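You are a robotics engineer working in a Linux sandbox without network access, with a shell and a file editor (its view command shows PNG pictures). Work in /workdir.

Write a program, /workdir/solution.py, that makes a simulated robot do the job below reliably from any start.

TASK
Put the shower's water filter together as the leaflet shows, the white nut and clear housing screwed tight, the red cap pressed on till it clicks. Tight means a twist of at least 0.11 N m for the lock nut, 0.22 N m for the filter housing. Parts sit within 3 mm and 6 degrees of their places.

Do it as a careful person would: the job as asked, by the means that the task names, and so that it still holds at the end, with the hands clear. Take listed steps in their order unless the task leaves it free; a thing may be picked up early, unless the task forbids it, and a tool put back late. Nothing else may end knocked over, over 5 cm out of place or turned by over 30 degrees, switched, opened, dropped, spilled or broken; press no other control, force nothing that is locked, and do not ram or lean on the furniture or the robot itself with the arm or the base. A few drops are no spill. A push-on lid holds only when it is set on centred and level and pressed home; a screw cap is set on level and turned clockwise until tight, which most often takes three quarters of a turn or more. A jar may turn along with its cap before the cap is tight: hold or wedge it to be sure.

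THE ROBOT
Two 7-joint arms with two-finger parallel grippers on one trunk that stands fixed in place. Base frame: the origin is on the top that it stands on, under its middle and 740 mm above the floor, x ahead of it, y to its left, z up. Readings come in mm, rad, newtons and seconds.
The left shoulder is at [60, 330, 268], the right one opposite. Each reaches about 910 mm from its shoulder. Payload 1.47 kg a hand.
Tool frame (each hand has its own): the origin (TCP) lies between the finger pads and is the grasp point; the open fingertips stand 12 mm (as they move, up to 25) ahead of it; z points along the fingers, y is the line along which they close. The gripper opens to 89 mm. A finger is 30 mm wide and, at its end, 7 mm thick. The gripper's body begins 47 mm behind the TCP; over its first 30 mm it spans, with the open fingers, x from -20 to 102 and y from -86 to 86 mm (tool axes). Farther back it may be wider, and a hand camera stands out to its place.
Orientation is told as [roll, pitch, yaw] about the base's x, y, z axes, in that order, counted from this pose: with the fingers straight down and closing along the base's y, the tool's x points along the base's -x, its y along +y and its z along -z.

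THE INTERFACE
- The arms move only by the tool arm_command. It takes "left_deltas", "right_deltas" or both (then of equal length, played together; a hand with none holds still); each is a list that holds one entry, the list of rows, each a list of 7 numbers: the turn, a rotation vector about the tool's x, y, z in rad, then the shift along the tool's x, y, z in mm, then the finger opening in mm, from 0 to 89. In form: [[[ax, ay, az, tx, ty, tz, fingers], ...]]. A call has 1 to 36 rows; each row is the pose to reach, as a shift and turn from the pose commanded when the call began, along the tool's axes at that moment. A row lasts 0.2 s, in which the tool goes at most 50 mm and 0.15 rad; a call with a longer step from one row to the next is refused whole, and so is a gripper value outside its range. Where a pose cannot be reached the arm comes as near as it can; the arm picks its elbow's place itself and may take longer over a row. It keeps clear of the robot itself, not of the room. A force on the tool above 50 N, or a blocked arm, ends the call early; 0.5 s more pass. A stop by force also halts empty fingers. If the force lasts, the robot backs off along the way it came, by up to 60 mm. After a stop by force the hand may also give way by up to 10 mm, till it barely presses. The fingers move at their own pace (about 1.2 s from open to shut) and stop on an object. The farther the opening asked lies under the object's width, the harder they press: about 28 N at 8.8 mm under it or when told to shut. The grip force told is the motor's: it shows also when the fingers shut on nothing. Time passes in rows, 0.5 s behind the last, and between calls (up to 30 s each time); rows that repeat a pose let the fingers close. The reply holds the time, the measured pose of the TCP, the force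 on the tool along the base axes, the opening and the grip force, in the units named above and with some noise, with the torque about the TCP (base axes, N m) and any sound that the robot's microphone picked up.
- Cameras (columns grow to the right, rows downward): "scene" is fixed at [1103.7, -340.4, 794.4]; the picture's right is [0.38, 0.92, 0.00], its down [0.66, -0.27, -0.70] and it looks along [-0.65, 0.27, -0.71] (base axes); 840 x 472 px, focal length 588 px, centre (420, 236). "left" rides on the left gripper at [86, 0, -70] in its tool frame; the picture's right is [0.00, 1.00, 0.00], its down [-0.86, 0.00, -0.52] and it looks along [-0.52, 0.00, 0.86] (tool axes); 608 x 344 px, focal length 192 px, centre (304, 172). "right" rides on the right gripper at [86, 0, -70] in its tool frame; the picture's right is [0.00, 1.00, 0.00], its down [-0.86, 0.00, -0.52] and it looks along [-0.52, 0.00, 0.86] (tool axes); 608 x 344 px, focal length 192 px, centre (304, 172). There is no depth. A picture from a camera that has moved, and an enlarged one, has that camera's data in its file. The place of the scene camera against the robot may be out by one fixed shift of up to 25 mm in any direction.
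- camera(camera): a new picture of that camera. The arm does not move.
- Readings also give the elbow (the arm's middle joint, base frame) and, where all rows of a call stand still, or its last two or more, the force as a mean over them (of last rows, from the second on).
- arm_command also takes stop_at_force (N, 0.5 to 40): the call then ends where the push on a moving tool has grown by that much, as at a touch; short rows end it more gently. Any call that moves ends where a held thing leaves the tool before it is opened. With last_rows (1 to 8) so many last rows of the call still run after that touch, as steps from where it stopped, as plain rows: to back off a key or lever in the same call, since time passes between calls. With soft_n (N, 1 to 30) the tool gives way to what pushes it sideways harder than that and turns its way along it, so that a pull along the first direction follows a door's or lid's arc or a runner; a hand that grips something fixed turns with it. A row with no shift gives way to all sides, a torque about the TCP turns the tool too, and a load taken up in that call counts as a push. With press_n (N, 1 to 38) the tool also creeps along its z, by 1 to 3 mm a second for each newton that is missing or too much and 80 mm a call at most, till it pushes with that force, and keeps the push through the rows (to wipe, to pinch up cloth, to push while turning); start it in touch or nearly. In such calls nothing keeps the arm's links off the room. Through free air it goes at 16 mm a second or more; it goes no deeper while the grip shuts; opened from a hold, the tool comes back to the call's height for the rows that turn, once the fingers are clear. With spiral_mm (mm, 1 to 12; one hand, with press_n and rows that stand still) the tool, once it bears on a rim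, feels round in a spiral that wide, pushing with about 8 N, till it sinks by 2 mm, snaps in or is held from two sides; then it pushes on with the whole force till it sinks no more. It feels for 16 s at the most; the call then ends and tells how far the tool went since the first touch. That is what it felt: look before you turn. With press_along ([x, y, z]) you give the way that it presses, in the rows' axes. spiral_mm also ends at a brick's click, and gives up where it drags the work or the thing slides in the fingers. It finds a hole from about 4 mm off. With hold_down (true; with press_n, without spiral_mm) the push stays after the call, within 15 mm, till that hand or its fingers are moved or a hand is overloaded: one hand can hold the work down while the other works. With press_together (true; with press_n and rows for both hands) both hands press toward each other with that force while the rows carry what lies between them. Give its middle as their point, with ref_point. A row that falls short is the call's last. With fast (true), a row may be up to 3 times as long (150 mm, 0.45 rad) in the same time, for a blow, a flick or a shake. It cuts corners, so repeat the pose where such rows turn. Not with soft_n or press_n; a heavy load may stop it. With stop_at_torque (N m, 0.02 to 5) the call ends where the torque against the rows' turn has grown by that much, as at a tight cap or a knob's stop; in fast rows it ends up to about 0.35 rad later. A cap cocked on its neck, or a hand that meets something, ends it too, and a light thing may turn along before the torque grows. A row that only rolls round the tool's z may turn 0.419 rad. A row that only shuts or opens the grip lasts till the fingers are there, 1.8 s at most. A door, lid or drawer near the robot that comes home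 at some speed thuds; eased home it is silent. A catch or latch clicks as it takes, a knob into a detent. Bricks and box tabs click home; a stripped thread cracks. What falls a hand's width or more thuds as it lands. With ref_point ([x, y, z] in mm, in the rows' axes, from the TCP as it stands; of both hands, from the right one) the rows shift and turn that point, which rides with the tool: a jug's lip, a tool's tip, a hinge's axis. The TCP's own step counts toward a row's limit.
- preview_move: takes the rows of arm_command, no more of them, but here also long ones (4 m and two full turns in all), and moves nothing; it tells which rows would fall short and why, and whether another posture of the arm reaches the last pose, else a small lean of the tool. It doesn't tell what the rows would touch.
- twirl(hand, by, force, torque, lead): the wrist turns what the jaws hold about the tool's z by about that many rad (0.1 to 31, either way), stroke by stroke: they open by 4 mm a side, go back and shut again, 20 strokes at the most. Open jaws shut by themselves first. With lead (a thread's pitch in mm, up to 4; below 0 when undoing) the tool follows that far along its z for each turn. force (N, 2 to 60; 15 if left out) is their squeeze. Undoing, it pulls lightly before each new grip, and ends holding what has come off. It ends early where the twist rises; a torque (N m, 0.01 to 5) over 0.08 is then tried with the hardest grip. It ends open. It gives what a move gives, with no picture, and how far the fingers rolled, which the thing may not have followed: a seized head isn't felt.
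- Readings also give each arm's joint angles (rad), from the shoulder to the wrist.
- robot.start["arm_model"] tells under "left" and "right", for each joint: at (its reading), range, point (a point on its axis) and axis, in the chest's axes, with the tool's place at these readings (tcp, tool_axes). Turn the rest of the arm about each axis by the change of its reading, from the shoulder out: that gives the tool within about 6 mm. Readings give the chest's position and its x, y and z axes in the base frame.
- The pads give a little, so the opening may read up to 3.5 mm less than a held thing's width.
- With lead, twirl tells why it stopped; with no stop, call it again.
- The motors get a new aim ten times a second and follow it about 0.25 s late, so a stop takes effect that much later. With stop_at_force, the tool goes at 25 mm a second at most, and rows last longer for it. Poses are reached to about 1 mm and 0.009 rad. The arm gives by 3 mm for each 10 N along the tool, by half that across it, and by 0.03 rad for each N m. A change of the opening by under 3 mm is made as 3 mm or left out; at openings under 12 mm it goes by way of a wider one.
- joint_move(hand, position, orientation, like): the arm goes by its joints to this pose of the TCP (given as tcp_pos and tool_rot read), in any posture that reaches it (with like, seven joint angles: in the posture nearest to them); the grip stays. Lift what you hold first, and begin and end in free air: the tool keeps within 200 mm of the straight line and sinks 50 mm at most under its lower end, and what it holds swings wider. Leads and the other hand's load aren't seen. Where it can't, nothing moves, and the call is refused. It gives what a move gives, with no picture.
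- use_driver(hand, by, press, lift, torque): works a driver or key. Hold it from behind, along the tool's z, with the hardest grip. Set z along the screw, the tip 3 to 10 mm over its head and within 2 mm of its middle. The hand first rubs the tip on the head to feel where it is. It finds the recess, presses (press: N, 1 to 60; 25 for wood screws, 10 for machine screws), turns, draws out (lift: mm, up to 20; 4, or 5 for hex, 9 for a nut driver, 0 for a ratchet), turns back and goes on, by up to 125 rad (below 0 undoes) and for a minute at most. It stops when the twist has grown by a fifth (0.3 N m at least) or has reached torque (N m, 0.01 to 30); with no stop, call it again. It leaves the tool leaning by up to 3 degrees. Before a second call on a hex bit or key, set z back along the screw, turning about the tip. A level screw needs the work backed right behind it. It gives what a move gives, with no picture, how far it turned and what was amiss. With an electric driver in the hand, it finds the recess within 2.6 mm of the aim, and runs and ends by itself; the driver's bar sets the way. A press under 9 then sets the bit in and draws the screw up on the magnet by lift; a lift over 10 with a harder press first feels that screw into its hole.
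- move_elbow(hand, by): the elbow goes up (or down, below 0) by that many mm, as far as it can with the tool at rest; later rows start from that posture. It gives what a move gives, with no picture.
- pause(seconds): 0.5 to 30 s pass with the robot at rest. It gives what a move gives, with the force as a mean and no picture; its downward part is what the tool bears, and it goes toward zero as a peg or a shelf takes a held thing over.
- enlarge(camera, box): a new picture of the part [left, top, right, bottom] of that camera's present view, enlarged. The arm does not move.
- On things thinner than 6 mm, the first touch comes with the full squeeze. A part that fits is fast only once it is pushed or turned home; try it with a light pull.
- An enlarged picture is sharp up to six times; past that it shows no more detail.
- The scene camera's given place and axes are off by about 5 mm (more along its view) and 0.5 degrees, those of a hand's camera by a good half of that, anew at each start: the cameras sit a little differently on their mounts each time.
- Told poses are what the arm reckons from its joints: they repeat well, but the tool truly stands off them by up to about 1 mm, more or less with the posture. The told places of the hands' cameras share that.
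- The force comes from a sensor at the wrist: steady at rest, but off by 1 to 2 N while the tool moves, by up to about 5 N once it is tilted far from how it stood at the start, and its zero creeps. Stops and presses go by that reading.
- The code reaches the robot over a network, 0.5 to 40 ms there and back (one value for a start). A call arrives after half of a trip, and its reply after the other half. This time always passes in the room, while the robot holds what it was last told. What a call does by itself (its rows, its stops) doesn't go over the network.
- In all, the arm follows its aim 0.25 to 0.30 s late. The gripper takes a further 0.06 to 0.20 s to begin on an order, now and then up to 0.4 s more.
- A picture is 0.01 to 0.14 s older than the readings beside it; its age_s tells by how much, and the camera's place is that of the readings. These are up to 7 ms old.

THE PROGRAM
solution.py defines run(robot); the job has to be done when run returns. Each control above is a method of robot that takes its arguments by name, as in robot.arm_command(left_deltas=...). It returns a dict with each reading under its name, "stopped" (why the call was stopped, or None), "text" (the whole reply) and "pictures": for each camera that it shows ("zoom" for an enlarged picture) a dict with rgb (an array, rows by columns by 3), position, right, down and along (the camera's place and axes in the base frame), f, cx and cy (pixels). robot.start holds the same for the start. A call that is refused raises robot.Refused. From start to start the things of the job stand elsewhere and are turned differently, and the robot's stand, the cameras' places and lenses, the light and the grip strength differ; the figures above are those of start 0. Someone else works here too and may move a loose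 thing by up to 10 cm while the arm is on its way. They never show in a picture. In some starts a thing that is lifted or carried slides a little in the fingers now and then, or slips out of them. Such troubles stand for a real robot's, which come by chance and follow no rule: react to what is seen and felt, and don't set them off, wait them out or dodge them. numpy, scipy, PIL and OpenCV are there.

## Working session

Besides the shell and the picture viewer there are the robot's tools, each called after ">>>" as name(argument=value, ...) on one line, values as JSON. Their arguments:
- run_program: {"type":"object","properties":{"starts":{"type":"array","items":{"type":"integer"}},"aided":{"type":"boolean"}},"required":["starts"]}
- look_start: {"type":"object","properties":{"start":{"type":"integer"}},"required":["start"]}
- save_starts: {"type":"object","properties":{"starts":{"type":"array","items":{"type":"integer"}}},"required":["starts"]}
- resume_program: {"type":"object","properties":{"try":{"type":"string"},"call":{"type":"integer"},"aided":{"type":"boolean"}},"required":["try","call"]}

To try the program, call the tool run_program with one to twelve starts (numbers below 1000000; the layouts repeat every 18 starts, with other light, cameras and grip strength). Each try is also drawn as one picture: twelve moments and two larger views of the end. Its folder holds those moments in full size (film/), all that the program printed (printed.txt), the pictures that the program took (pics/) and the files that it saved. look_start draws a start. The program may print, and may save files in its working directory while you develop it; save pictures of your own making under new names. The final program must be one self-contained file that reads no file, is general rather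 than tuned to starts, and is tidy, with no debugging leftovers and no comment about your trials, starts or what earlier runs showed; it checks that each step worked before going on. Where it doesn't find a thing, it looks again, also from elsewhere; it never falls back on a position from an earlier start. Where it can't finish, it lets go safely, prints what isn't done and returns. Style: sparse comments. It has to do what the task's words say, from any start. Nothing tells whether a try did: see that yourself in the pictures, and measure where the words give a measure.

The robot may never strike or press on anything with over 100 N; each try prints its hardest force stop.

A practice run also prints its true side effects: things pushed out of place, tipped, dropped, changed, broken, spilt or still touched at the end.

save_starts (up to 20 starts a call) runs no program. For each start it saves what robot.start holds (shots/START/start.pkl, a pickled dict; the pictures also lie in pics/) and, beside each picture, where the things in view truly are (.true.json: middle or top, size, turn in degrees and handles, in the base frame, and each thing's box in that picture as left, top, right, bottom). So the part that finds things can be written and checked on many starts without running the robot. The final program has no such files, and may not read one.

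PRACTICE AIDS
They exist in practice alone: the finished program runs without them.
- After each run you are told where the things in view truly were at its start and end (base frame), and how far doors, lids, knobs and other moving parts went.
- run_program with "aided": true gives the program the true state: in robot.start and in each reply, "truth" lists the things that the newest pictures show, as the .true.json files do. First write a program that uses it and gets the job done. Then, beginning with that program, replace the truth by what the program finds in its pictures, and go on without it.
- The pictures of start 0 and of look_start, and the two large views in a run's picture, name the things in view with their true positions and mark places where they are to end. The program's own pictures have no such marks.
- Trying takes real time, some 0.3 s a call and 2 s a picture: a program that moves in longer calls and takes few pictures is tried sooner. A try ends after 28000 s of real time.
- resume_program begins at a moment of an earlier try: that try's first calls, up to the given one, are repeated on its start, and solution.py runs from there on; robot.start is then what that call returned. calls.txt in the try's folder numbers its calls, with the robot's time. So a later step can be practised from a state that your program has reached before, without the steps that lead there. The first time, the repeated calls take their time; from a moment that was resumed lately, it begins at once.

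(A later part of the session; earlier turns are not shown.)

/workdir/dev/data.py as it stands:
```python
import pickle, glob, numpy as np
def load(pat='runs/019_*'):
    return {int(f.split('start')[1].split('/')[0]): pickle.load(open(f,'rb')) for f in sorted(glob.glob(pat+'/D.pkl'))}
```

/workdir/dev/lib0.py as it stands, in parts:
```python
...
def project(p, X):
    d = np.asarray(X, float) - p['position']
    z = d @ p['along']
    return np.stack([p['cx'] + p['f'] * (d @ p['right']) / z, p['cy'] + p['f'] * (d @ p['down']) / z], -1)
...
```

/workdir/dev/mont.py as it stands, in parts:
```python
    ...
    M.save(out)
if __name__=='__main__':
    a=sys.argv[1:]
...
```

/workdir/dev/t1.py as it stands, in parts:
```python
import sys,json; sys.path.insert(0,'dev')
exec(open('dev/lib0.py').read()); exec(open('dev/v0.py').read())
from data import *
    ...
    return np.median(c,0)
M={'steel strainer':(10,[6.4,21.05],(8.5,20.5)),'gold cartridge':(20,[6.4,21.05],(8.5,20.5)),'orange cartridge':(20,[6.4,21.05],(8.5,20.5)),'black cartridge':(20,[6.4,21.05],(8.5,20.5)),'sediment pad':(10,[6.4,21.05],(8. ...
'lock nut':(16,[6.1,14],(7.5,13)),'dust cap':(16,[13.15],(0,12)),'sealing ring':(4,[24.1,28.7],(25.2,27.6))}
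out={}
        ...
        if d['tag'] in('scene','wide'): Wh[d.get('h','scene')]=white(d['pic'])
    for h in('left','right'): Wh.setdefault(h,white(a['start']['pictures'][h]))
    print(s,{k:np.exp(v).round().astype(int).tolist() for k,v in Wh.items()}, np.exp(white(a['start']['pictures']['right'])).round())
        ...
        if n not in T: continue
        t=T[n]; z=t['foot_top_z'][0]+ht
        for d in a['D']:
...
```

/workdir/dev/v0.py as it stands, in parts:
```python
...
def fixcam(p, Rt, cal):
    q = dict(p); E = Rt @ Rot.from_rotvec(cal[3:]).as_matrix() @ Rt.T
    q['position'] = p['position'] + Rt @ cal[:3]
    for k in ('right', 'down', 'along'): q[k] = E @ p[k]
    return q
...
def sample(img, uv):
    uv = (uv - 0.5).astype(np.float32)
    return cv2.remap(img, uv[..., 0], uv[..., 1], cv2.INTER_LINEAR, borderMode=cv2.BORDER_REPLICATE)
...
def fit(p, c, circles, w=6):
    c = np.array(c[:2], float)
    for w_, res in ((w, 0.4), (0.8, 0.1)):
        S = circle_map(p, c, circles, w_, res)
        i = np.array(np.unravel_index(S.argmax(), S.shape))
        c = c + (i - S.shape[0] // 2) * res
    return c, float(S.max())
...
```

View /tmp/m.png

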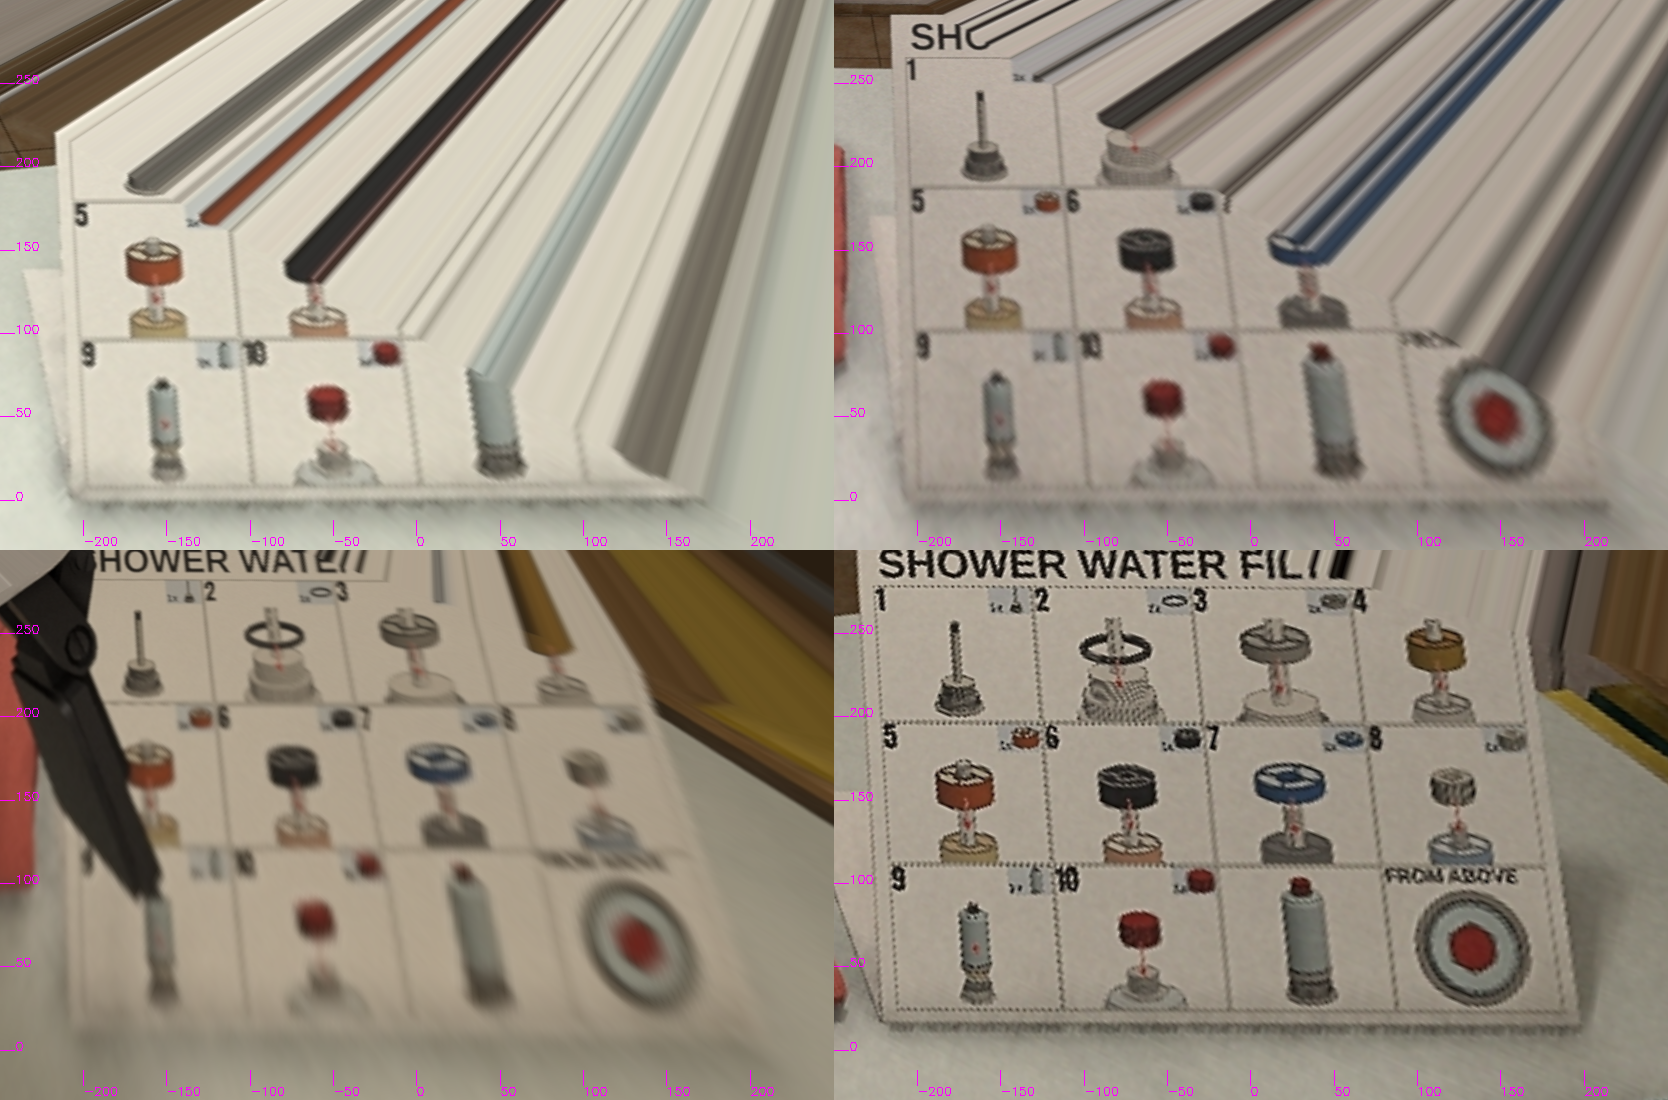

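```bash
cd /workdir; cat > dev/t2.py <<'EOF'
import sys,json; sys.path.insert(0,'dev')
exec(open('dev/lib0.py').read()); exec(open('dev/v0.py').read())
from data import *
A=load(); ims=[]
for s,i in ((25,8),(30,0)):
    a=A[s]; t=a['T']['filter leaflet']; d=[d for d in a['D'] if d['tag']=='wide'][-1] if i else a['D'][0]; p=d['pic']
    if not i:
        from scipy.optimize import least_squares
        obs=[]
        for n,h,r in (('orange cartridge',20,[6.4,21]),('lock nut',16,[6.1,14]),('steel strainer',10,[6.4,21]),('sediment pad',10,[6.4,21])):
            z=a['T'][n]['foot_top_z'][0]+h; c,_=fit(p,a['T'][n]['centre'],[(x,z) for x in r],32); obs.append((np.r_[a['T'][n]['centre'][:2],z],project(p,np.r_[c,z])))
        o=least_squares(lambda x:np.concatenate([project(p,X-x)-u for X,u in obs]),[0,0,0.]).x; print(o); p=dict(p,position=p['position']+o)
    y=np.radians(t['yaw']); ex=np.array([np.cos(y),np.sin(y),0]); ey=np.array([-ex[1],ex[0],0]); c=np.r_[t['centre'][:2],0]
    U,V=np.meshgrid(np.arange(-250,250,0.6),np.arange(330,-30,-0.6))
    X=c+U[...,None]*ex+(V*265/297)[...,None]*[0,0,1]+(-96.5+V*134/297)[...,None]*ey
    im=sample(p['rgb'],project(p,X)).copy()
    for u in range(-200,201,50): cv2.putText(im,str(u),(int((u+250)/0.6),595),0,0.4,(255,0,255)); cv2.line(im,(int((u+250)/0.6),560),(int((u+250)/0.6),585),(255,0,255))
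    for v in range(0,330,50): cv2.putText(im,str(v),(35,int((330-v)/0.6)),0,0.4,(255,0,255)); cv2.line(im,(0,int((330-v)/0.6)),(34,int((330-v)/0.6)),(255,0,255))
    ims.append(im)
Image.fromarray(np.hstack(ims[:2])).save('/tmp/m.png')
EOF
python3 dev/t2.py
```

```text
[11.4425761   6.83957458 -6.39343827]
```

View /tmp/m.png

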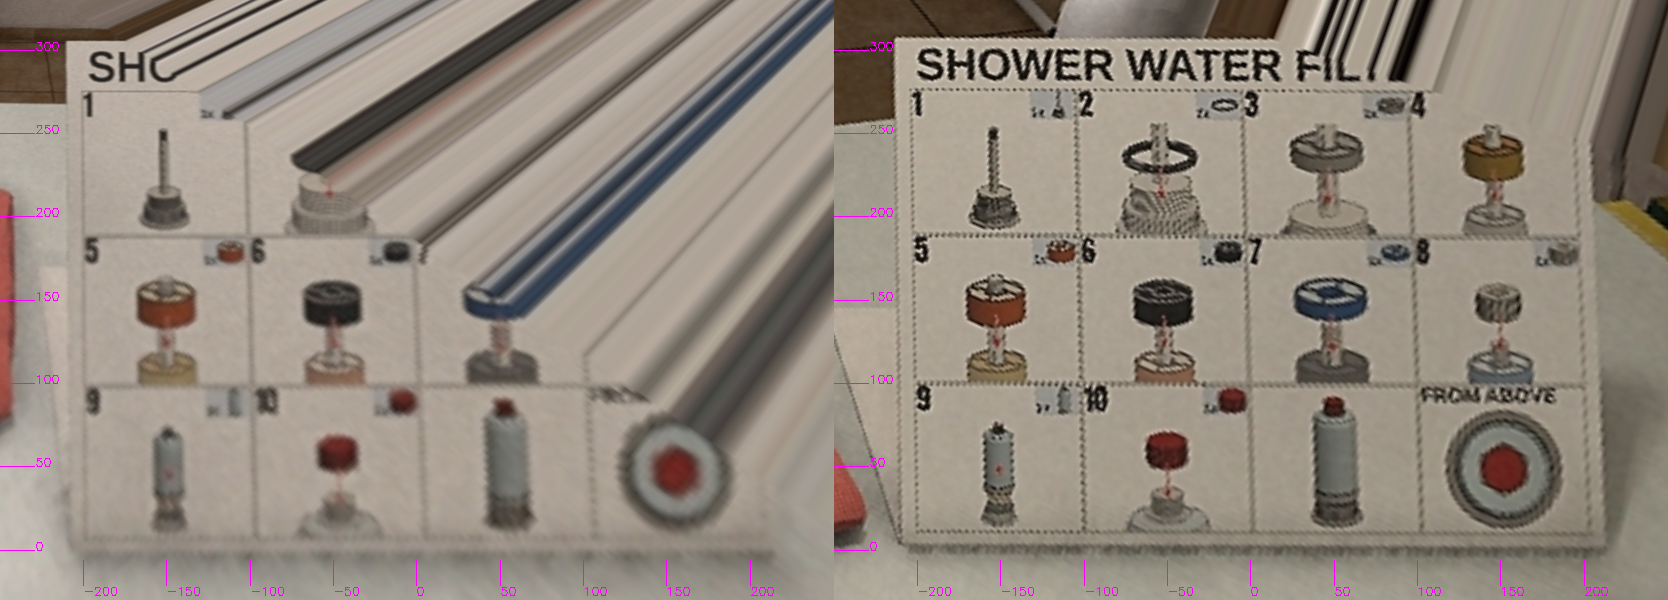

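```bash
cd /workdir; cat dev/e5.py dev/e6.py; cat runs/009_start3/printed.txt | cut -c1-220; head -32 runs/010_start3/printed.txt | cut -c1-200
```

```text
def run(robot):
    b = Bot(robot); h = 'right'
    b.grip[h] = 68
    sc = b.cam('scene')
    p0 = b.pos(h); R = b.rot(h); c = np.array([660, -217, 14.])
    for g in [52, 49, 46, 42, 36]:
        b.move(h, g=g, hold=3); b.show(h, f'g{g}')
        b.move(h, p0 + [0, 0, 15], R, step=5); b.show(h); print(b.T['sealing ring'])
        look(b, h, c + [0, 0, 15], 40, f'a{g}')
        b.move(h, p0, R, step=5)
    b.move(h, g=68, hold=3)
def run(robot):
    b = Bot(robot); sc = b.cam('scene')
    B = np.array([460, -146, 0.]); h = 'right'; tilt = 0.7
    top = 42
    b.move(h, b.pos(h) + [0, 0, 30])
    for n, az in [('steel strainer', -1.57), ('gold cartridge', -2.2), ('orange cartridge', -1.57), ('black cartridge', -1.57), ('sediment pad', 3.0)]:
        t = b.T[n]; c = np.array(t['centre']); z0, z1 = t['foot_top_z']; H = z1 - z0
        R = lean(az, tilt); u = np.array([np.cos(az), np.sin(az), 0])
        go(b, h, [c[0], c[1], 210], R)
        b.move(h, [c[0], c[1], 90], R, g=54); b.show(h, n)
        C = lambda z: [(6.4, z), (8.1, z), (19.45, z), (21.05, z)]
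        p = look(b, h, c, 30); c2, s = fit(p, c, C(z1)); print(c2, s)
        cu, cw = corner(42, tilt); cw += 1.2
        tgt = np.r_[c2, z0 + (1.5 if H < 15 else 5) + cw] - u * (cu + 1)
        b.move(h, tgt + [0, 0, 10], R, stop_at_force=4); b.move(h, tgt, R, stop_at_force=4); b.show(h)
        b.move(h, g=0, hold=2); b.show(h)
        off = np.r_[c2, z1] - b.pos(h)
        b.move(h, np.r_[tgt[:2], 210], R); b.show(h); print(b.T[n])
        az = 0.3; R2 = lean(az, tilt); u = np.array([np.cos(az), np.sin(az), 0]); off = R2 @ R.T @ off; R = R2
        go(b, h, np.r_[B[:2], 210] - u * 70, R)
        b.move(h, np.r_[B[:2], 145 + H] - off - u * 70, R)
        CB = BASE if top == 42 else [BASE[0], BASE[3]] + C(top)[2:]
        p = look(b, h, B + [0, 0, 60], 50); B2, s = fit(p, B, CB); print(B2, s); draw(p, B2, CB, n[:3] + '1')
        X = b.pos(h) + off
        p = look(b, h, X, 30); c3, s = fit(p, X, C(X[2])); print(c3 - X[:2], s)
        off[:2] = c3 - b.pos(h)[:2]
        b.move(h, np.r_[B2, 143 + H] - off, R); settle(b, h, np.r_[B2, 141 + H] - off, R); b.show(h); print(np.r_[B2, 141 + H] - off, b.T[n]['centre'], b.T[n]['tilt'])
        look(b, h, np.r_[B2, 141 + H], 25, n[:3] + '2')
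        b.move(h, np.r_[B2, top + H - 3] - off, R, step=5, stop_at_force=3); b.show(h); print(b.pos(h) + off, top + H)
        b.move(h, g=54, hold=1); b.show(h); print(b.T[n], b.T['water filter base']['centre'])
        b.move(h, np.r_[b.pos(h)[:2], 210], R); top += H
    b.zoom('scene', sc, B + [0, 0, 80], 80, 'b1')
[ 659.8 -216.9] 0.6395044326782227
 t 18.4 r [656.0, -243.7, 40.9] [0.004, 0.691, -3.14] F [0.0, -0.1, 0.0] M [0.02, 0.01, 0.02] w 15.5 0.0  [] 
 t 20.1 r [656.0, -243.7, 40.9] [0.004, 0.691, -3.14] F [0.1, 0.1, 0.0] M [0.0, 0.01, 0.0] w 4.7 20.8  [] 
 t 21.1 r [655.2, -243.8, 80.9] [-0.003, 0.703, -3.136] F [-0.1, 0.2, 0.0] M [-0.01, 0.03, -0.02] w 4.7 21.0  [] 
{'name': 'sealing ring', 'centre': [659.0, -216.0, 56.0], 'size': [58.0, 57.0, 6.0], 'yaw': 91.0, 'tilt': 4, 'foot_top_z': [51.0, 61.0]}
[ 459.  -145.9] 0.47827276587486267
[ 380.29689586 -145.6         155.71449058] {'name': 'sealing ring', 'centre': [380.0, -144.0, 158.0], 'size': [58.0, 57.0, 6.0], 'yaw': 91.0, 'tilt': 4, 'foot_top_z': [153.0, 163.0]}
[-0.2  2.5] 0.4592691957950592
 t 31.1 r [454.6, -175.0, 79.0] [-0.004, 0.703, -3.142] F [0.1, 0.0, -0.2] M [0.0, 0.01, 0.01] w 4.7 20.9  [] 
 t 33.4 r [455.0, -174.6, 78.8] [-0.002, 0.703, -3.142] F [0.2, 0.2, -0.1] M [-0.03, 0.02, -0.02] w 4.7 21.3  [] 
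 t 36.3 r [454.9, -175.1, 70.3] [0.0, 0.696, -3.138] F [0.0, 0.9, 0.9] M [-0.08, 0.04, -0.07] w 4.7 20.9 stopped in row 11 (right hand): the force on the tool changed by as mu [] 
[ 458.99689586 -146.2          43.41449058]
{'name': 'sealing ring', 'centre': [459.0, -147.0, 47.0], 'size': [58.0, 57.0, 6.0], 'yaw': 91.0, 'tilt': 4, 'foot_top_z': [41.0, 52.0]}
 t 38.3 r [454.9, -175.3, 70.6] [0.0, 0.698, -3.14] F [0.4, -0.2, 1.7] M [-0.07, 0.02, -0.05] w 13.7 0.1  [] 
{'name': 'sealing ring', 'centre': [460.0, -145.0, 27.0], 'size': [58.0, 57.0, 6.0], 'yaw': 92.0, 'tilt': 0, 'foot_top_z': [24.0, 30.0]}
{'name': 'sealing ring', 'centre': [460.0, -145.0, 27.0], 'size': [58.0, 57.0, 6.0], 'yaw': 92.0, 'tilt': 0, 'foot_top_z': [24.0, 30.0]}
jm [ 0.74 -0.03  0.18  2.17 -0.4   1.58  2.61] [0.649, -0.024, 0.272, 2.169, -0.394, 1.587, 2.606] 2.8
steel strainer t 44.5 r [324.9, -139.9, 89.8] [0.004, 0.705, 1.573] F [-0.6, 0.5, 0.4] M [0.02, -0.06, 0.06] w 54.0 0.1  [] 
[ 324.5 -139.5] 0.6024119257926941
 t 48.0 r [324.5, -134.5, 34.2] [0.004, 0.693, 1.573] F [0.0, 0.1, 0.2] M [0.0, 0.0, 0.01] w 54.0 0.0  [] 
 t 49.8 r [324.5, -134.4, 34.4] [0.002, 0.693, 1.573] F [-0.2, 0.1, 0.6] M [0.02, -0.03, 0.02] w 40.7 22.1  [] 
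 t 51.3 r [324.2, -134.8, 209.9] [0.002, 0.702, 1.574] F [0.0, 0.8, -0.4] M [-0.1, 0.01, 0.0] w 40.7 22.5  [] 
{'name': 'steel strainer', 'centre': [325.0, -141.0, 185.0], 'size': [43.0, 41.0, 10.0], 'yaw': 90.0, 'tilt': 1, 'foot_top_z': [179.0, 190.0]}
jm [ 0.35 -0.71  0.14  3.01 -0.18  0.15  0.35] [0.344, -0.714, 0.143, 3.014, -0.173, 0.147, 0.349] 3.4
[ 458.7 -145.6] 0.5903236865997314
[-0.5  0.9] 0.7441326975822449
 t 59.1 r [454.5, -148.3, 171.1] [0.002, 0.702, -2.838] F [0.2, 0.3, 0.1] M [-0.04, 0.06, -0.02] w 40.7 22.3  [] 
[ 454.32658526 -148.0032727   171.4       ] [460.0, -146.0, 146.0] 1
 t 64.3 r [454.2, -147.5, 70.9] [-0.003, 0.696, -2.842] F [0.5, 0.7, 0.9] M [-0.08, 0.03, -0.03] w 40.7 22.6 stopped in row 21 (right hand): the force on the tool changed by as mu [] 
[ 458.57341474 -145.0967273    50.5       ] 52.0
 t 65.7 r [454.2, -147.5, 70.8] [-0.003, 0.696, -2.842] F [0.3, 0.7, 0.1] M [-0.08, 0.06, -0.05] w 54.0 0.0  [] 
{'name': 'steel strainer', 'centre': [460.0, -144.0, 47.0], 'size': [43.0, 41.0, 10.0], 'yaw': -163.0, 'tilt': 0, 'foot_top_z': [42.0, 52.0]} [460.0, -145.0, 69.0]
jm [-0.16 -0.76  0.68  2.66  0.02  1.69  2.43] [-0.176, -0.766, 0.7, 2.658, 0.024, 1.691, 2.426] 3.2
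gold cartridge t 72.3 r [198.1, -299.1, 89.9] [0.003, 0.7, 0.942] F [-0.1, 0.4, 0.2] M [-0.03, -0.01, 0.03] w 54.0 0.0  [] 
[ 199.  -299.7] 0.6616049408912659
 t 75.8 r [201.5, -295.8, 33.5] [0.003, 0.7, 0.942] F [0.3, 0.0, 0.0] M [0.0, 0.04, -0.01] w 54.0 0.0  [] 
 t 77.6 r [202.0, -296.2, 33.6] [0.002, 0.7, 0.942] F [-0.1, 0.0, 0.4] M [0.0, -0.03, 0.03] w 42.1 22.5  [] 
 t 79.2 r [201.0, -296.6, 210.0] [-0.005, 0.694, 0.942] F [0.1, 0.5, -0.5] M [-0.04, 0.01, 0.02] w 42.1 22.1  [] 
{'name': 'gold cartridge', 'centre': [198.0, -301.0, 187.0], 'size': [43.0, 41.0, 20.0], 'yaw': -11.0, 'tilt': 0, 'foot_top_z': [177.0, 197.0]}
jm [ 0.35 -0.71  0.14  3.01 -0.18  0.15  0.35] [0.358, -0.707, 0.112, 3.005, -0.232, 0.155, 0.387] 3.1
[ 458.9 -144.7] 0.5751370191574097
[-0.3  1.4] 0.6762227416038513
 t 86.7 r [455.0, -147.2, 174.4] [-0.003, 0.696, -2.845] F [0.2, 0.3, -0.6] M [-0.05, 0.01, -0.02] w 42.1 22.7  [] 
[ 454.70191665 -147.10858622  174.6       ] [460.0, -145.0, 151.0] 0
 t 91.5 r [455.8, -147.3, 84.0] [0.007, 0.7, -2.838] F [-0.1, 0.0, 0.7] M [-0.03, 0.0, -0.01] w 42.1 22.5 stopped in row 19 (right hand): the force on the tool changed by as mu [] 
[ 459.99808335 -144.89141378   70.4       ] 72.0
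 t 92.8 r [454.5, -147.3, 84.5] [0.005, 0.7, -2.838] F [0.1, 0.0, 0.0] M [-0.01, 0.01, 0.01] w 54.4 0.0  [] 
{'name': 'gold cartridge', 'centre': [460.0, -144.0, 62.0], 'size': [43.0, 41.0, 20.0], 'yaw': 132.0, 'tilt': 0, 'foot_top_z': [52.0, 72.0]} [460.0, -145.0, 69.0]
```

```bash
cd /workdir; mkdir -p src; cat > src/a_head.py <<'EOF'
"""Puts the shower filter together: ring, five layers, lock nut, housing, cap.

Units are mm, rad, N and N m, in the robot's base frame. Every part is round, so it
is found by matching its circles and its colour in pictures flattened onto level planes.
"""
from collections import namedtuple

import cv2
import numpy as np
from scipy.optimize import least_squares
from scipy.spatial.transform import Rotation

HANDS = ('right', 'left')
UP = np.array([0.0, 0.0, 1.0])
TOOL_AT_ZERO = np.diag([-1.0, 1.0, -1.0])

# circles: (radius, height over the foot); band: (inner radius, outer radius, height) of a
# patch whose colour is (lightness, red - green, blue - green), in logs against the table.
Shape = namedtuple('Shape', 'circles band colour')
# seat: height of the foot when assembled; depth: height of the fingers' ends over the foot.
Part = namedtuple('Part', 'name kind radius height seat opening width depth shape')
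# push and twist: for the last turn; limit: twist at which that turn is cut short.
Thread = namedtuple('Thread', 'pitch travel grip_z opening push twist limit')


def layer(name, height, seat, colour):
    shape = Shape([(6.4, height), (21.05, height)], (8.5, 20.5, height), colour)
    return Part(name, 'layer', 21.05, height, seat, 54, 41.5, 2.5 if height < 15 else 6, shape)


BASE = Shape([(33.7, 5), (28.3, 23), (23.6, 41.6), (5.3, 137)], (10, 22, 41.6), (0.05, 0.02, 0.02))
RING = Part('sealing ring', 'ring', 28.7, 6, 24, 16, 4.7, 0,
            Shape([(24.1, 3), (28.7, 3)], (25.4, 27.4, 3), (-1.25, -0.06, 0.04)))
NUT = Part('lock nut', 'nut', 14.2, 16, 122, 42, 28, 4,
           Shape([(6.1, 16), (14, 16)], (7.5, 13, 16), (0.12, 0.01, 0.02)))
HOUSING = Part('filter housing', 'housing', 28.5, 138, 30, 76, 56, 72,
               Shape([(10.45, 138), (28, 108), (28, 1)], (18, 26, 114), (-0.5, -0.13, 0.12)))
CAP = Part('dust cap', 'cap', 13.4, 16, 155, 42, 26.6, 4,
           Shape([(13.15, 16)], (0, 12, 16), (-0.55, 0.75, -0.03)))
PARTS = [RING,
         layer('steel strainer', 10, 42, (-0.2, 0.0, 0.04)),
         layer('gold cartridge', 20, 52, (-0.42, 0.25, -0.5)),
         layer('orange cartridge', 20, 72, (-0.06, 0.16, -0.07)),
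         layer('black cartridge', 20, 92, (-1.14, -0.02, 0.06)),
         layer('sediment pad', 10, 112, (-0.04, -0.07, 0.16)),
         NUT, HOUSING, CAP]

TUBE_TOP, BOSS_TOP = 137, 42
TRAY_FLOOR, TRAY_RIM, RACK_TOP = 4, 13, 11

# The leaflet is a tent: half its width, its front and back foot, and its ridge.
TENT_HALF, TENT_FOOT, TENT_RIDGE, TENT_TOP = 210, 96.5, 52, 265
# Its drawings: across, share of the way up, colour.
DRAWINGS = [(-152, 0.47, (-0.75, 0.55, -0.3)), (-51, 0.48, (-1.2, 0.0, 0.05)),
            (50, 0.47, (-0.7, -0.35, 0.4)), (151, 0.77, (-0.7, 0.25, -0.5)),
            (-49, 0.19, (-0.95, 0.75, 0.0)), (152, 0.16, (-0.85, 0.8, 0.0)),
            (50, 0.19, (-0.3, -0.08, 0.06)), (-152, 0.67, (-0.65, 0.0, 0.02))]
PAPER = (0.05, 0.04, -0.02)


class Failed(Exception):
    pass


def rotation(rpy):
    return Rotation.from_euler('xyz', rpy).as_matrix() @ TOOL_AT_ZERO


def turned(vector):
    return Rotation.from_rotvec(vector).as_matrix()


def heading(azimuth):
    return np.array([np.cos(azimuth), np.sin(azimuth), 0.0])


def leaning(azimuth, tilt):
    """Tool axes with the camera toward the azimuth and the fingers leaning that way."""
    x = np.cos(tilt) * heading(azimuth) + np.sin(tilt) * UP
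    z = np.sin(tilt) * heading(azimuth) - np.cos(tilt) * UP
    return np.stack([x, np.cross(z, x), z], 1)


def wrap(angle):
    return (angle + np.pi) % (2 * np.pi) - np.pi


def raised(shape, dz):
    inner, outer, z = shape.band
    return Shape([(r, h + dz) for r, h in shape.circles], (inner, outer, z + dz), shape.colour)


EOF
cat > src/b_view.py <<'EOF'
def tones(logs):
    return np.stack([logs.mean(-1), logs[..., 0] - logs[..., 1], logs[..., 2] - logs[..., 1]], -1)


def misfit(seen, colour):
    """Squared colour distance; about 1 is still the same colour."""
    slack = 0.09 + 0.3 * np.hypot(colour[1], colour[2])
    return (((seen - np.float32(colour)) / np.float32([0.45, slack, slack])) ** 2).sum(-1)


class View:
    """A picture with its camera."""

    def __init__(self, picture, white=None):
        self.rgb = picture['rgb']
        self.place = np.array(picture['position'], float)
        self.axes = np.array([picture['right'], picture['down'], picture['along']], float).T
        self.f = picture['f']
        self.centre = np.array([picture['cx'], picture['cy']], float)
        self.size = np.array(self.rgb.shape[1::-1])
        self.white = self.table_colour() if white is None else white

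    def pixels(self, points):
        local = (np.asarray(points, float) - self.place) @ self.axes
        return self.centre + self.f * local[..., :2] / np.maximum(local[..., 2:], 1)

    def on_plane(self, pixels, z):
        flat = (np.asarray(pixels, float) - self.centre) / self.f
        rays = self.axes[:, 2] + flat @ self.axes[:, :2].T
        return self.place + rays * (z - self.place[2]) / np.minimum(rays[..., 2:], -1e-3)

    def shows(self, points, border=0):
        pixels = self.pixels(points)
        return ((pixels > border) & (pixels < self.size - border)).all(-1)

    def table_colour(self):
        pixels = np.mgrid[2:self.size[0]:4, 2:self.size[1]:4].reshape(2, -1).T
        x, y, _ = self.on_plane(pixels, 0).T
        logs = np.log(self.rgb[pixels[:, 1], pixels[:, 0]] + 12.0)
        pale = np.ptp(logs, axis=1) < 0.4
        near = pale & (x > 50) & (x < 800) & (abs(y) < 400)
        logs = logs[near if near.sum() > 100 else pale]
        return np.median(logs[logs.mean(1) >= np.percentile(logs.mean(1), 30)], 0)

    def grid(self, centre, z, cells, step):
        ticks = np.arange(-cells, cells + 1) * step
        x, y = np.meshgrid(centre[0] + ticks, centre[1] + ticks, indexing='ij')
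        return np.stack([x, y, np.full_like(x, z)], -1)

    def plane(self, centre, z, cells, step):
        """Log colours on a level square, rows along x and columns along y."""
        pixels = (self.pixels(self.grid(centre, z, cells, step)) - 0.5).astype(np.float32)
        scale = step * self.f / np.linalg.norm([centre[0], centre[1], z] - self.place)
        image = cv2.GaussianBlur(self.rgb.astype(np.float32), (0, 0), max(0.8, 0.6 * scale))
        image = cv2.remap(image, pixels[..., 0], pixels[..., 1], cv2.INTER_LINEAR,
                          borderMode=cv2.BORDER_REPLICATE)
        return np.log(image + 12) - np.float32(self.white)

    def circle_scores(self, centre, circles, cells, step, samples=60):
        """For each axis position on a square, how well edges run along the circles."""
        total = np.zeros((2 * cells + 1,) * 2, np.float32)
        for z in {z for _, z in circles}:
            radii = [r for r, height in circles if height == z]
            middle = cells + int(max(radii) / step) + 3
            logs = self.plane(centre, z, middle, step)
            gx, gy = (cv2.Sobel(logs, -1, a, 1 - a, scale=1 / 8 / step) for a in (0, 1))
            xx, xy, yy = (np.einsum('ijk,ijk->ij', a, b) / 3 for a, b in ((gx, gx), (gx, gy), (gy, gy)))
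            weight = 1 / np.sqrt(xx + yy + 0.03 ** 2) / (np.sqrt(xx + yy) + 0.15)
            even, odd = (xx - yy) * weight, 2 * xy * weight
            for r in radii:
                for a in (np.arange(samples) + 0.3) * 2 * np.pi / samples:
                    i, j = (middle + round(r * f(a) / step) for f in (np.cos, np.sin))
                    window = np.s_[i - cells:i + cells + 1, j - cells:j + cells + 1]
                    total += float(np.cos(2 * a)) * even[window] + float(np.sin(2 * a)) * odd[window]
        return total / samples / len(circles)

    def band_misfit(self, centre, shape, cells, step):
        inner, outer, z = shape.band
        half = int(outer / step) + 1
        r = np.hypot(*np.mgrid[-half:half + 1, -half:half + 1]) * step
        band = np.float32((r >= inner) & (r <= outer))
        means = cv2.filter2D(self.plane(centre, z, cells + half, step), -1, band / band.sum())
        return misfit(tones(means[half:-half, half:-half]), shape.colour)

    def fit(self, centre, circles, reach):
        """The best axis position within reach of the centre, and its score."""
        centre = np.array(centre[:2], float)
        for cells, step in ((round(reach / 0.4), 0.4), (6, 0.1)):
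            scores = self.circle_scores(centre, circles, cells, step)
            centre += (np.array(np.unravel_index(scores.argmax(), scores.shape)) - cells) * step
        return centre, float(scores.max())

    def find(self, shapes, centre, reach, hidden=None):
        """Positions and scores of those named shapes that show within reach of the centre."""
        step = 1.0 if reach < 300 else 1.4
        cells = round(reach / step)
        spots = self.grid(centre, 0, cells, step)
        maps = {}
        for name, shape in shapes.items():
            score = self.circle_scores(centre, shape.circles, cells, step, 40)
            score -= 0.06 * np.minimum(self.band_misfit(centre, shape, cells, step), 8)
            faces = spots + UP * shape.band[2]
            score[~self.shows(faces, 4)] = -1
            if hidden is not None:
                score[self.within(faces, hidden)] = -1
            maps[name] = score
        found = {}
        while maps:
            name = max(maps, key=lambda key: maps[key].max())
            score = maps.pop(name)
            spot = spots[np.unravel_index(score.argmax(), score.shape)][:2]
            found[name] = spot, float(score.max())
            for other in maps.values():
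                other[np.hypot(*(spots[..., :2] - spot).transpose(2, 0, 1)) < 22] = -1
        return found

    def within(self, points, corners):
        """Which points lie inside the outline that the corners have in the picture."""
        mask = np.zeros(self.rgb.shape[:2], np.uint8)
        outline = np.clip(self.pixels(corners), -2e4, 2e4).astype(np.int32)
        cv2.fillConvexPoly(mask, cv2.convexHull(outline), 1)
        column, row = np.clip(self.pixels(points), 0, self.size - 1).astype(int).transpose(2, 0, 1)
        return mask[row, column] > 0

    def trays(self, centre, reach):
        """Outlines of the teal trays' rims."""
        step = 1.0 if reach < 300 else 2.0
        cells = round(reach / step)
        light, red, blue = tones(self.plane(centre, TRAY_RIM, cells, step)).transpose(2, 0, 1)
        spots = self.grid(centre, TRAY_RIM, cells, step)
        teal = (red < -0.2) & (blue < -0.5 * red - 0.04) & (blue > -0.2) & (light > -1.3)
        teal = cv2.morphologyEx(np.uint8(teal & self.shows(spots)), cv2.MORPH_OPEN, np.ones((3, 3)))
        outlines = []
        for contour in cv2.findContours(teal, cv2.RETR_EXTERNAL, cv2.CHAIN_APPROX_SIMPLE)[0]:
            if cv2.contourArea(contour) * step ** 2 > 2500:
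                hull = cv2.approxPolyDP(cv2.convexHull(contour), 1.0, True)[:, 0]
                outlines.append(spots[hull[:, 1], hull[:, 0], :2])
        return outlines

    def leaflet(self, centre, reach, step=6.0):
        """Position, yaw and score of the leaflet, from the drawings on its face."""
        cells, pad = round(reach / step), int(240 / step)
        marks = [(u, v, colour, 1 / len(DRAWINGS)) for u, v, colour in DRAWINGS]
        marks += [(u, v, PAPER, 1 / 36) for u in (-190, -108, -92, 0, 100, 190) for v in (0.22, 0.45, 0.72)]
        likeness = {}
        for v, colour in {mark[1:3] for mark in marks}:
            like = np.exp(-0.5 * misfit(tones(self.plane(centre, v * TENT_TOP, cells + pad, step)), colour))
            like *= self.shows(self.grid(centre, v * TENT_TOP, cells + pad, step))
            likeness[v, colour] = cv2.dilate(like, np.ones((3, 3))) * 0.5 + like * 0.5
        best = (None, None, 0)
        for yaw in np.arange(0, 2 * np.pi, 0.04):
            score = 0
            for u, v, colour, weight in marks:
                back = v * (TENT_FOOT + TENT_RIDGE) - TENT_FOOT
                i, j, _ = pad + np.round((u * heading(yaw) + back * heading(yaw + np.pi / 2)) / step).astype(int)
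                score = score + weight * likeness[v, colour][i:i + 2 * cells + 1, j:j + 2 * cells + 1]
            if score.max() > best[2]:
                cell = np.array(np.unravel_index(score.argmax(), score.shape))
                best = (centre[:2] + (cell - cells) * step, yaw, float(score.max()))
        return best


def tent_corners(spot, yaw):
    section = ((-TENT_FOOT, 0), (TENT_FOOT, 0), (TENT_RIDGE, TENT_TOP))
    return np.array([np.r_[spot, z] + u * heading(yaw) + v * heading(yaw + np.pi / 2)
                     for u in (-TENT_HALF, TENT_HALF) for v, z in section])


EOF
cat > dev/t3.py <<'EOF'
import sys,json,time,pickle; sys.path.insert(0,'dev')
exec(open('src/a_head.py').read()); exec(open('src/b_view.py').read())
from data import *
np.set_printoptions(precision=2,suppress=True,linewidth=200)
def cases():
    for s,a in load().items(): yield s,a['D'][0]['pic'],a['T']
    for s in range(18):
        T={}
        for c in ('scene','left','right'):
            for t in json.load(open(f'shots/{s}/pics/000_{c}.true.json'))['things']: T[t['name']]=t
        yield s,pickle.load(open(f'shots/{s}/start.pkl','rb'))['pictures']['scene'],T
if __name__=='__main__':
  C=np.array([470.,0])
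  for s,p,T in list(cases())[int(sys.argv[1])::2]:
    v=View(p); t0=time.time(); spot,yaw,sc=v.leaflet(C,560); t1=time.time()
    L=T.get('filter leaflet'); txt=f'{s:2d} L {sc:.2f} '+(f"{np.round(spot-L['centre'][:2]).astype(int)} {np.degrees(wrap(yaw-np.radians(L['yaw']))):.0f}" if L else '?')
    sh={q.name:raised(q.shape,RACK_TOP if q is RING else 3) for q in PARTS}; sh['water filter base']=BASE
    F=v.find(sh,C,520,tent_corners(spot,yaw)); t2=time.time()
    for n in sh:
        e=np.linalg.norm(F[n][0]-T[n]['centre'][:2]) if n in T else -1
        txt+=f" {n.split()[0][:4]} {F[n][1]:.2f}{'!' if e>38 else '?' if e<0 else ' '}"
    print(txt,len(v.trays(C,560)),f'{t1-t0:.1f} {t2-t1:.1f}',flush=True)
EOF
(python3 dev/t3.py 0 > /tmp/o0 & python3 dev/t3.py 1 > /tmp/o1; wait; cat /tmp/o0 /tmp/o1)
```

```text
19 L 1.37 [-3 35] 2 seal 0.41  stee 0.41  gold 0.35  oran 0.49  blac 0.46  sedi 0.38  lock 0.51  filt 0.08! dust 0.34  wate 0.14! 2 0.3 3.2
22 L 1.36 [ 4 19] 2 seal 0.41  stee 0.43  gold 0.39  oran 0.53  blac 0.50  sedi 0.54  lock 0.58  filt 0.14  dust 0.37  wate 0.15! 2 0.2 3.0
28 L 1.32 [-6 16] 2 seal 0.44  stee 0.37  gold 0.36  oran 0.46  blac 0.44  sedi 0.36  lock 0.56  filt 0.22  dust 0.22  wate 0.14  2 0.2 3.2
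33 L 1.36 [-25  15] 1 seal 0.41  stee 0.37  gold 0.32  oran 0.46  blac 0.43  sedi 0.42  lock 0.51  filt 0.10! dust 0.32  wate 0.13! 2 0.2 3.3
 0 L 1.34 [-6  9] -1 seal 0.38  stee 0.36  gold 0.36  oran 0.47  blac 0.42  sedi 0.49  lock 0.57  filt 0.23  dust 0.09! wate 0.17  2 0.2 3.4
 2 L 1.30 [ 8 10] -0 seal 0.25  stee 0.37  gold 0.34  oran 0.44  blac 0.40  sedi 0.39  lock 0.54  filt 0.31  dust 0.32  wate 0.15  2 0.3 3.5
 4 L 1.32 [-8  7] 2 seal 0.35  stee 0.40  gold 0.35  oran 0.49  blac 0.47  sedi 0.50  lock 0.54  filt 0.20  dust 0.09! wate 0.15  3 0.3 3.6
 6 L 1.34 [ 8 17] -1 seal 0.34  stee 0.40  gold 0.33  oran 0.49  blac 0.44  sedi 0.51  lock 0.51  filt 0.25  dust 0.32  wate 0.14! 2 0.3 3.2
 8 L 1.28 [1 5] 0 seal 0.36  stee 0.43  gold 0.39  oran 0.52  blac 0.48  sedi 0.53  lock 0.59  filt 0.24  dust 0.30  wate 0.20  2 0.2 3.6
10 L 1.31 [-12  16] -1 seal 0.33  stee 0.39  gold 0.32  oran 0.44  blac 0.42  sedi 0.34  lock 0.54  filt 0.20  dust 0.19  wate 0.13! 2 0.3 3.9
12 L 1.25 [-23  -2] -4 seal 0.30  stee 0.34  gold 0.38  oran 0.49  blac 0.41  sedi 0.41  lock 0.48  filt 0.19  dust 0.29  wate 0.19  2 0.3 4.0
14 L 1.33 ? seal 0.38  stee 0.43  gold 0.41  oran 0.51  blac 0.48  sedi 0.53  lock 0.55  filt 0.15! dust 0.08! wate 0.17  2 0.3 3.6
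16 L 1.34 [1 4] -0 seal 0.42  stee 0.42  gold 0.36  oran 0.49  blac 0.48  sedi 0.41  lock 0.57  filt 0.23  dust 0.10! wate 0.15  2 0.3 3.8
20 L 1.32 [ 2 -2] -0 seal 0.40  stee 0.45  gold 0.43  oran 0.53  blac 0.49  sedi 0.48  lock 0.58  filt 0.25  dust 0.34  wate 0.16  2 0.3 3.7
25 L 1.35 [12  4] 1 seal 0.36  stee 0.41  gold 0.41  oran 0.50  blac 0.44  sedi 0.55  lock 0.55  filt 0.25  dust 0.30  wate 0.14! 3 0.3 3.8
30 L 1.27 [-17   4] 0 seal 0.35  stee 0.44  gold 0.51  oran 0.58  blac 0.49  sedi 0.43  lock 0.52  filt 0.11! dust 0.26  wate 0.20  2 0.3 3.8
34 L 1.36 [ 1 16] -0 seal 0.43  stee 0.42  gold 0.38  oran 0.50  blac 0.48  sedi 0.42  lock 0.57  filt 0.21  dust 0.11! wate 0.16  3 0.3 3.5
 1 L 1.35 [-3 11] 2 seal 0.34  stee 0.41  gold 0.40  oran 0.50  blac 0.48  sedi 0.40  lock 0.55  filt 0.17  dust 0.33  wate 0.15! 2 0.3 3.7
 3 L 1.35 [ 0 14] 2 seal 0.41  stee 0.37  gold 0.37  oran 0.46  blac 0.43  sedi 0.36  lock 0.52  filt 0.18  dust 0.34  wate 0.13  2 0.3 3.3
 5 L 1.35 [-9 -2] 2 seal 0.39  stee 0.43  gold 0.42  oran 0.53  blac 0.49  sedi 0.55  lock 0.56  filt 0.27  dust 0.31  wate 0.19  2 0.2 3.4
 7 L 1.30 [ 0 16] -1 seal 0.34  stee 0.39  gold 0.37  oran 0.48  blac 0.44  sedi 0.50  lock 0.55  filt 0.19  dust 0.13  wate 0.14! 2 0.3 3.4
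 9 L 1.32 [24 -5] -2 seal 0.28  stee 0.43  gold 0.42  oran 0.53  blac 0.47  sedi 0.53  lock 0.55  filt 0.23  dust 0.33  wate 0.13  2 0.2 3.8
11 L 1.34 [0 4] 1 seal 0.44  stee 0.40  gold 0.40  oran 0.50  blac 0.46  sedi 0.52  lock 0.56  filt 0.20  dust 0.10! wate 0.14! 2 0.3 4.1
13 L 1.34 [-9 13] -1 seal 0.32  stee 0.44  gold 0.44  oran 0.53  blac 0.49  sedi 0.53  lock 0.55  filt 0.26  dust 0.35  wate 0.25  2 0.3 3.8
15 L 1.36 [-13  15] 3 seal 0.27  stee 0.33  gold 0.25  oran 0.39  blac 0.33  sedi 0.38  lock 0.43  filt 0.08! dust 0.16  wate 0.13! 2 0.3 3.8
17 L 1.14 [-25  15] 1 seal 0.24  stee 0.40  gold 0.36  oran 0.50  blac 0.41  sedi 0.43  lock 0.55  filt 0.16  dust 0.33  wate 0.24  2 0.2 3.5
```

```bash
cd /workdir; cat > dev/t4.py <<'EOF'
import sys; sys.path.insert(0,'dev')
from t3 import *
from PIL import Image
A=load(); rows=[[],[],[]]
for s,a in A.items():
    for k,(n,z,tags) in enumerate((('water filter base',65,('tile',)),('filter housing',70,('tile','scene')),('filter housing',100,('hover',)))):
        X=np.r_[a['T'][n]['centre'][:2],z]; im=np.zeros((300,220,3),np.uint8)
        for d in sorted([d for d in a['D'] if d['tag'] in tags],key=lambda d:d['tag']!='tile')[::(-1 if k==2 else 1)]:
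            v=View(d['pic'],np.zeros(3))
            if v.shows(X,45):
                u=v.pixels(X); r=90*v.f/np.linalg.norm(X-v.place)
                im=np.array(Image.fromarray(v.rgb).crop((u[0]-r*.733,u[1]-r,u[0]+r*.733,u[1]+r)).resize((220,300),Image.BICUBIC)); break
        rows[k].append(im)
Image.fromarray(np.vstack([np.hstack(r) for r in rows])).save('/tmp/m.png')
EOF
python3 dev/t4.py
```

```text
(no output)
```

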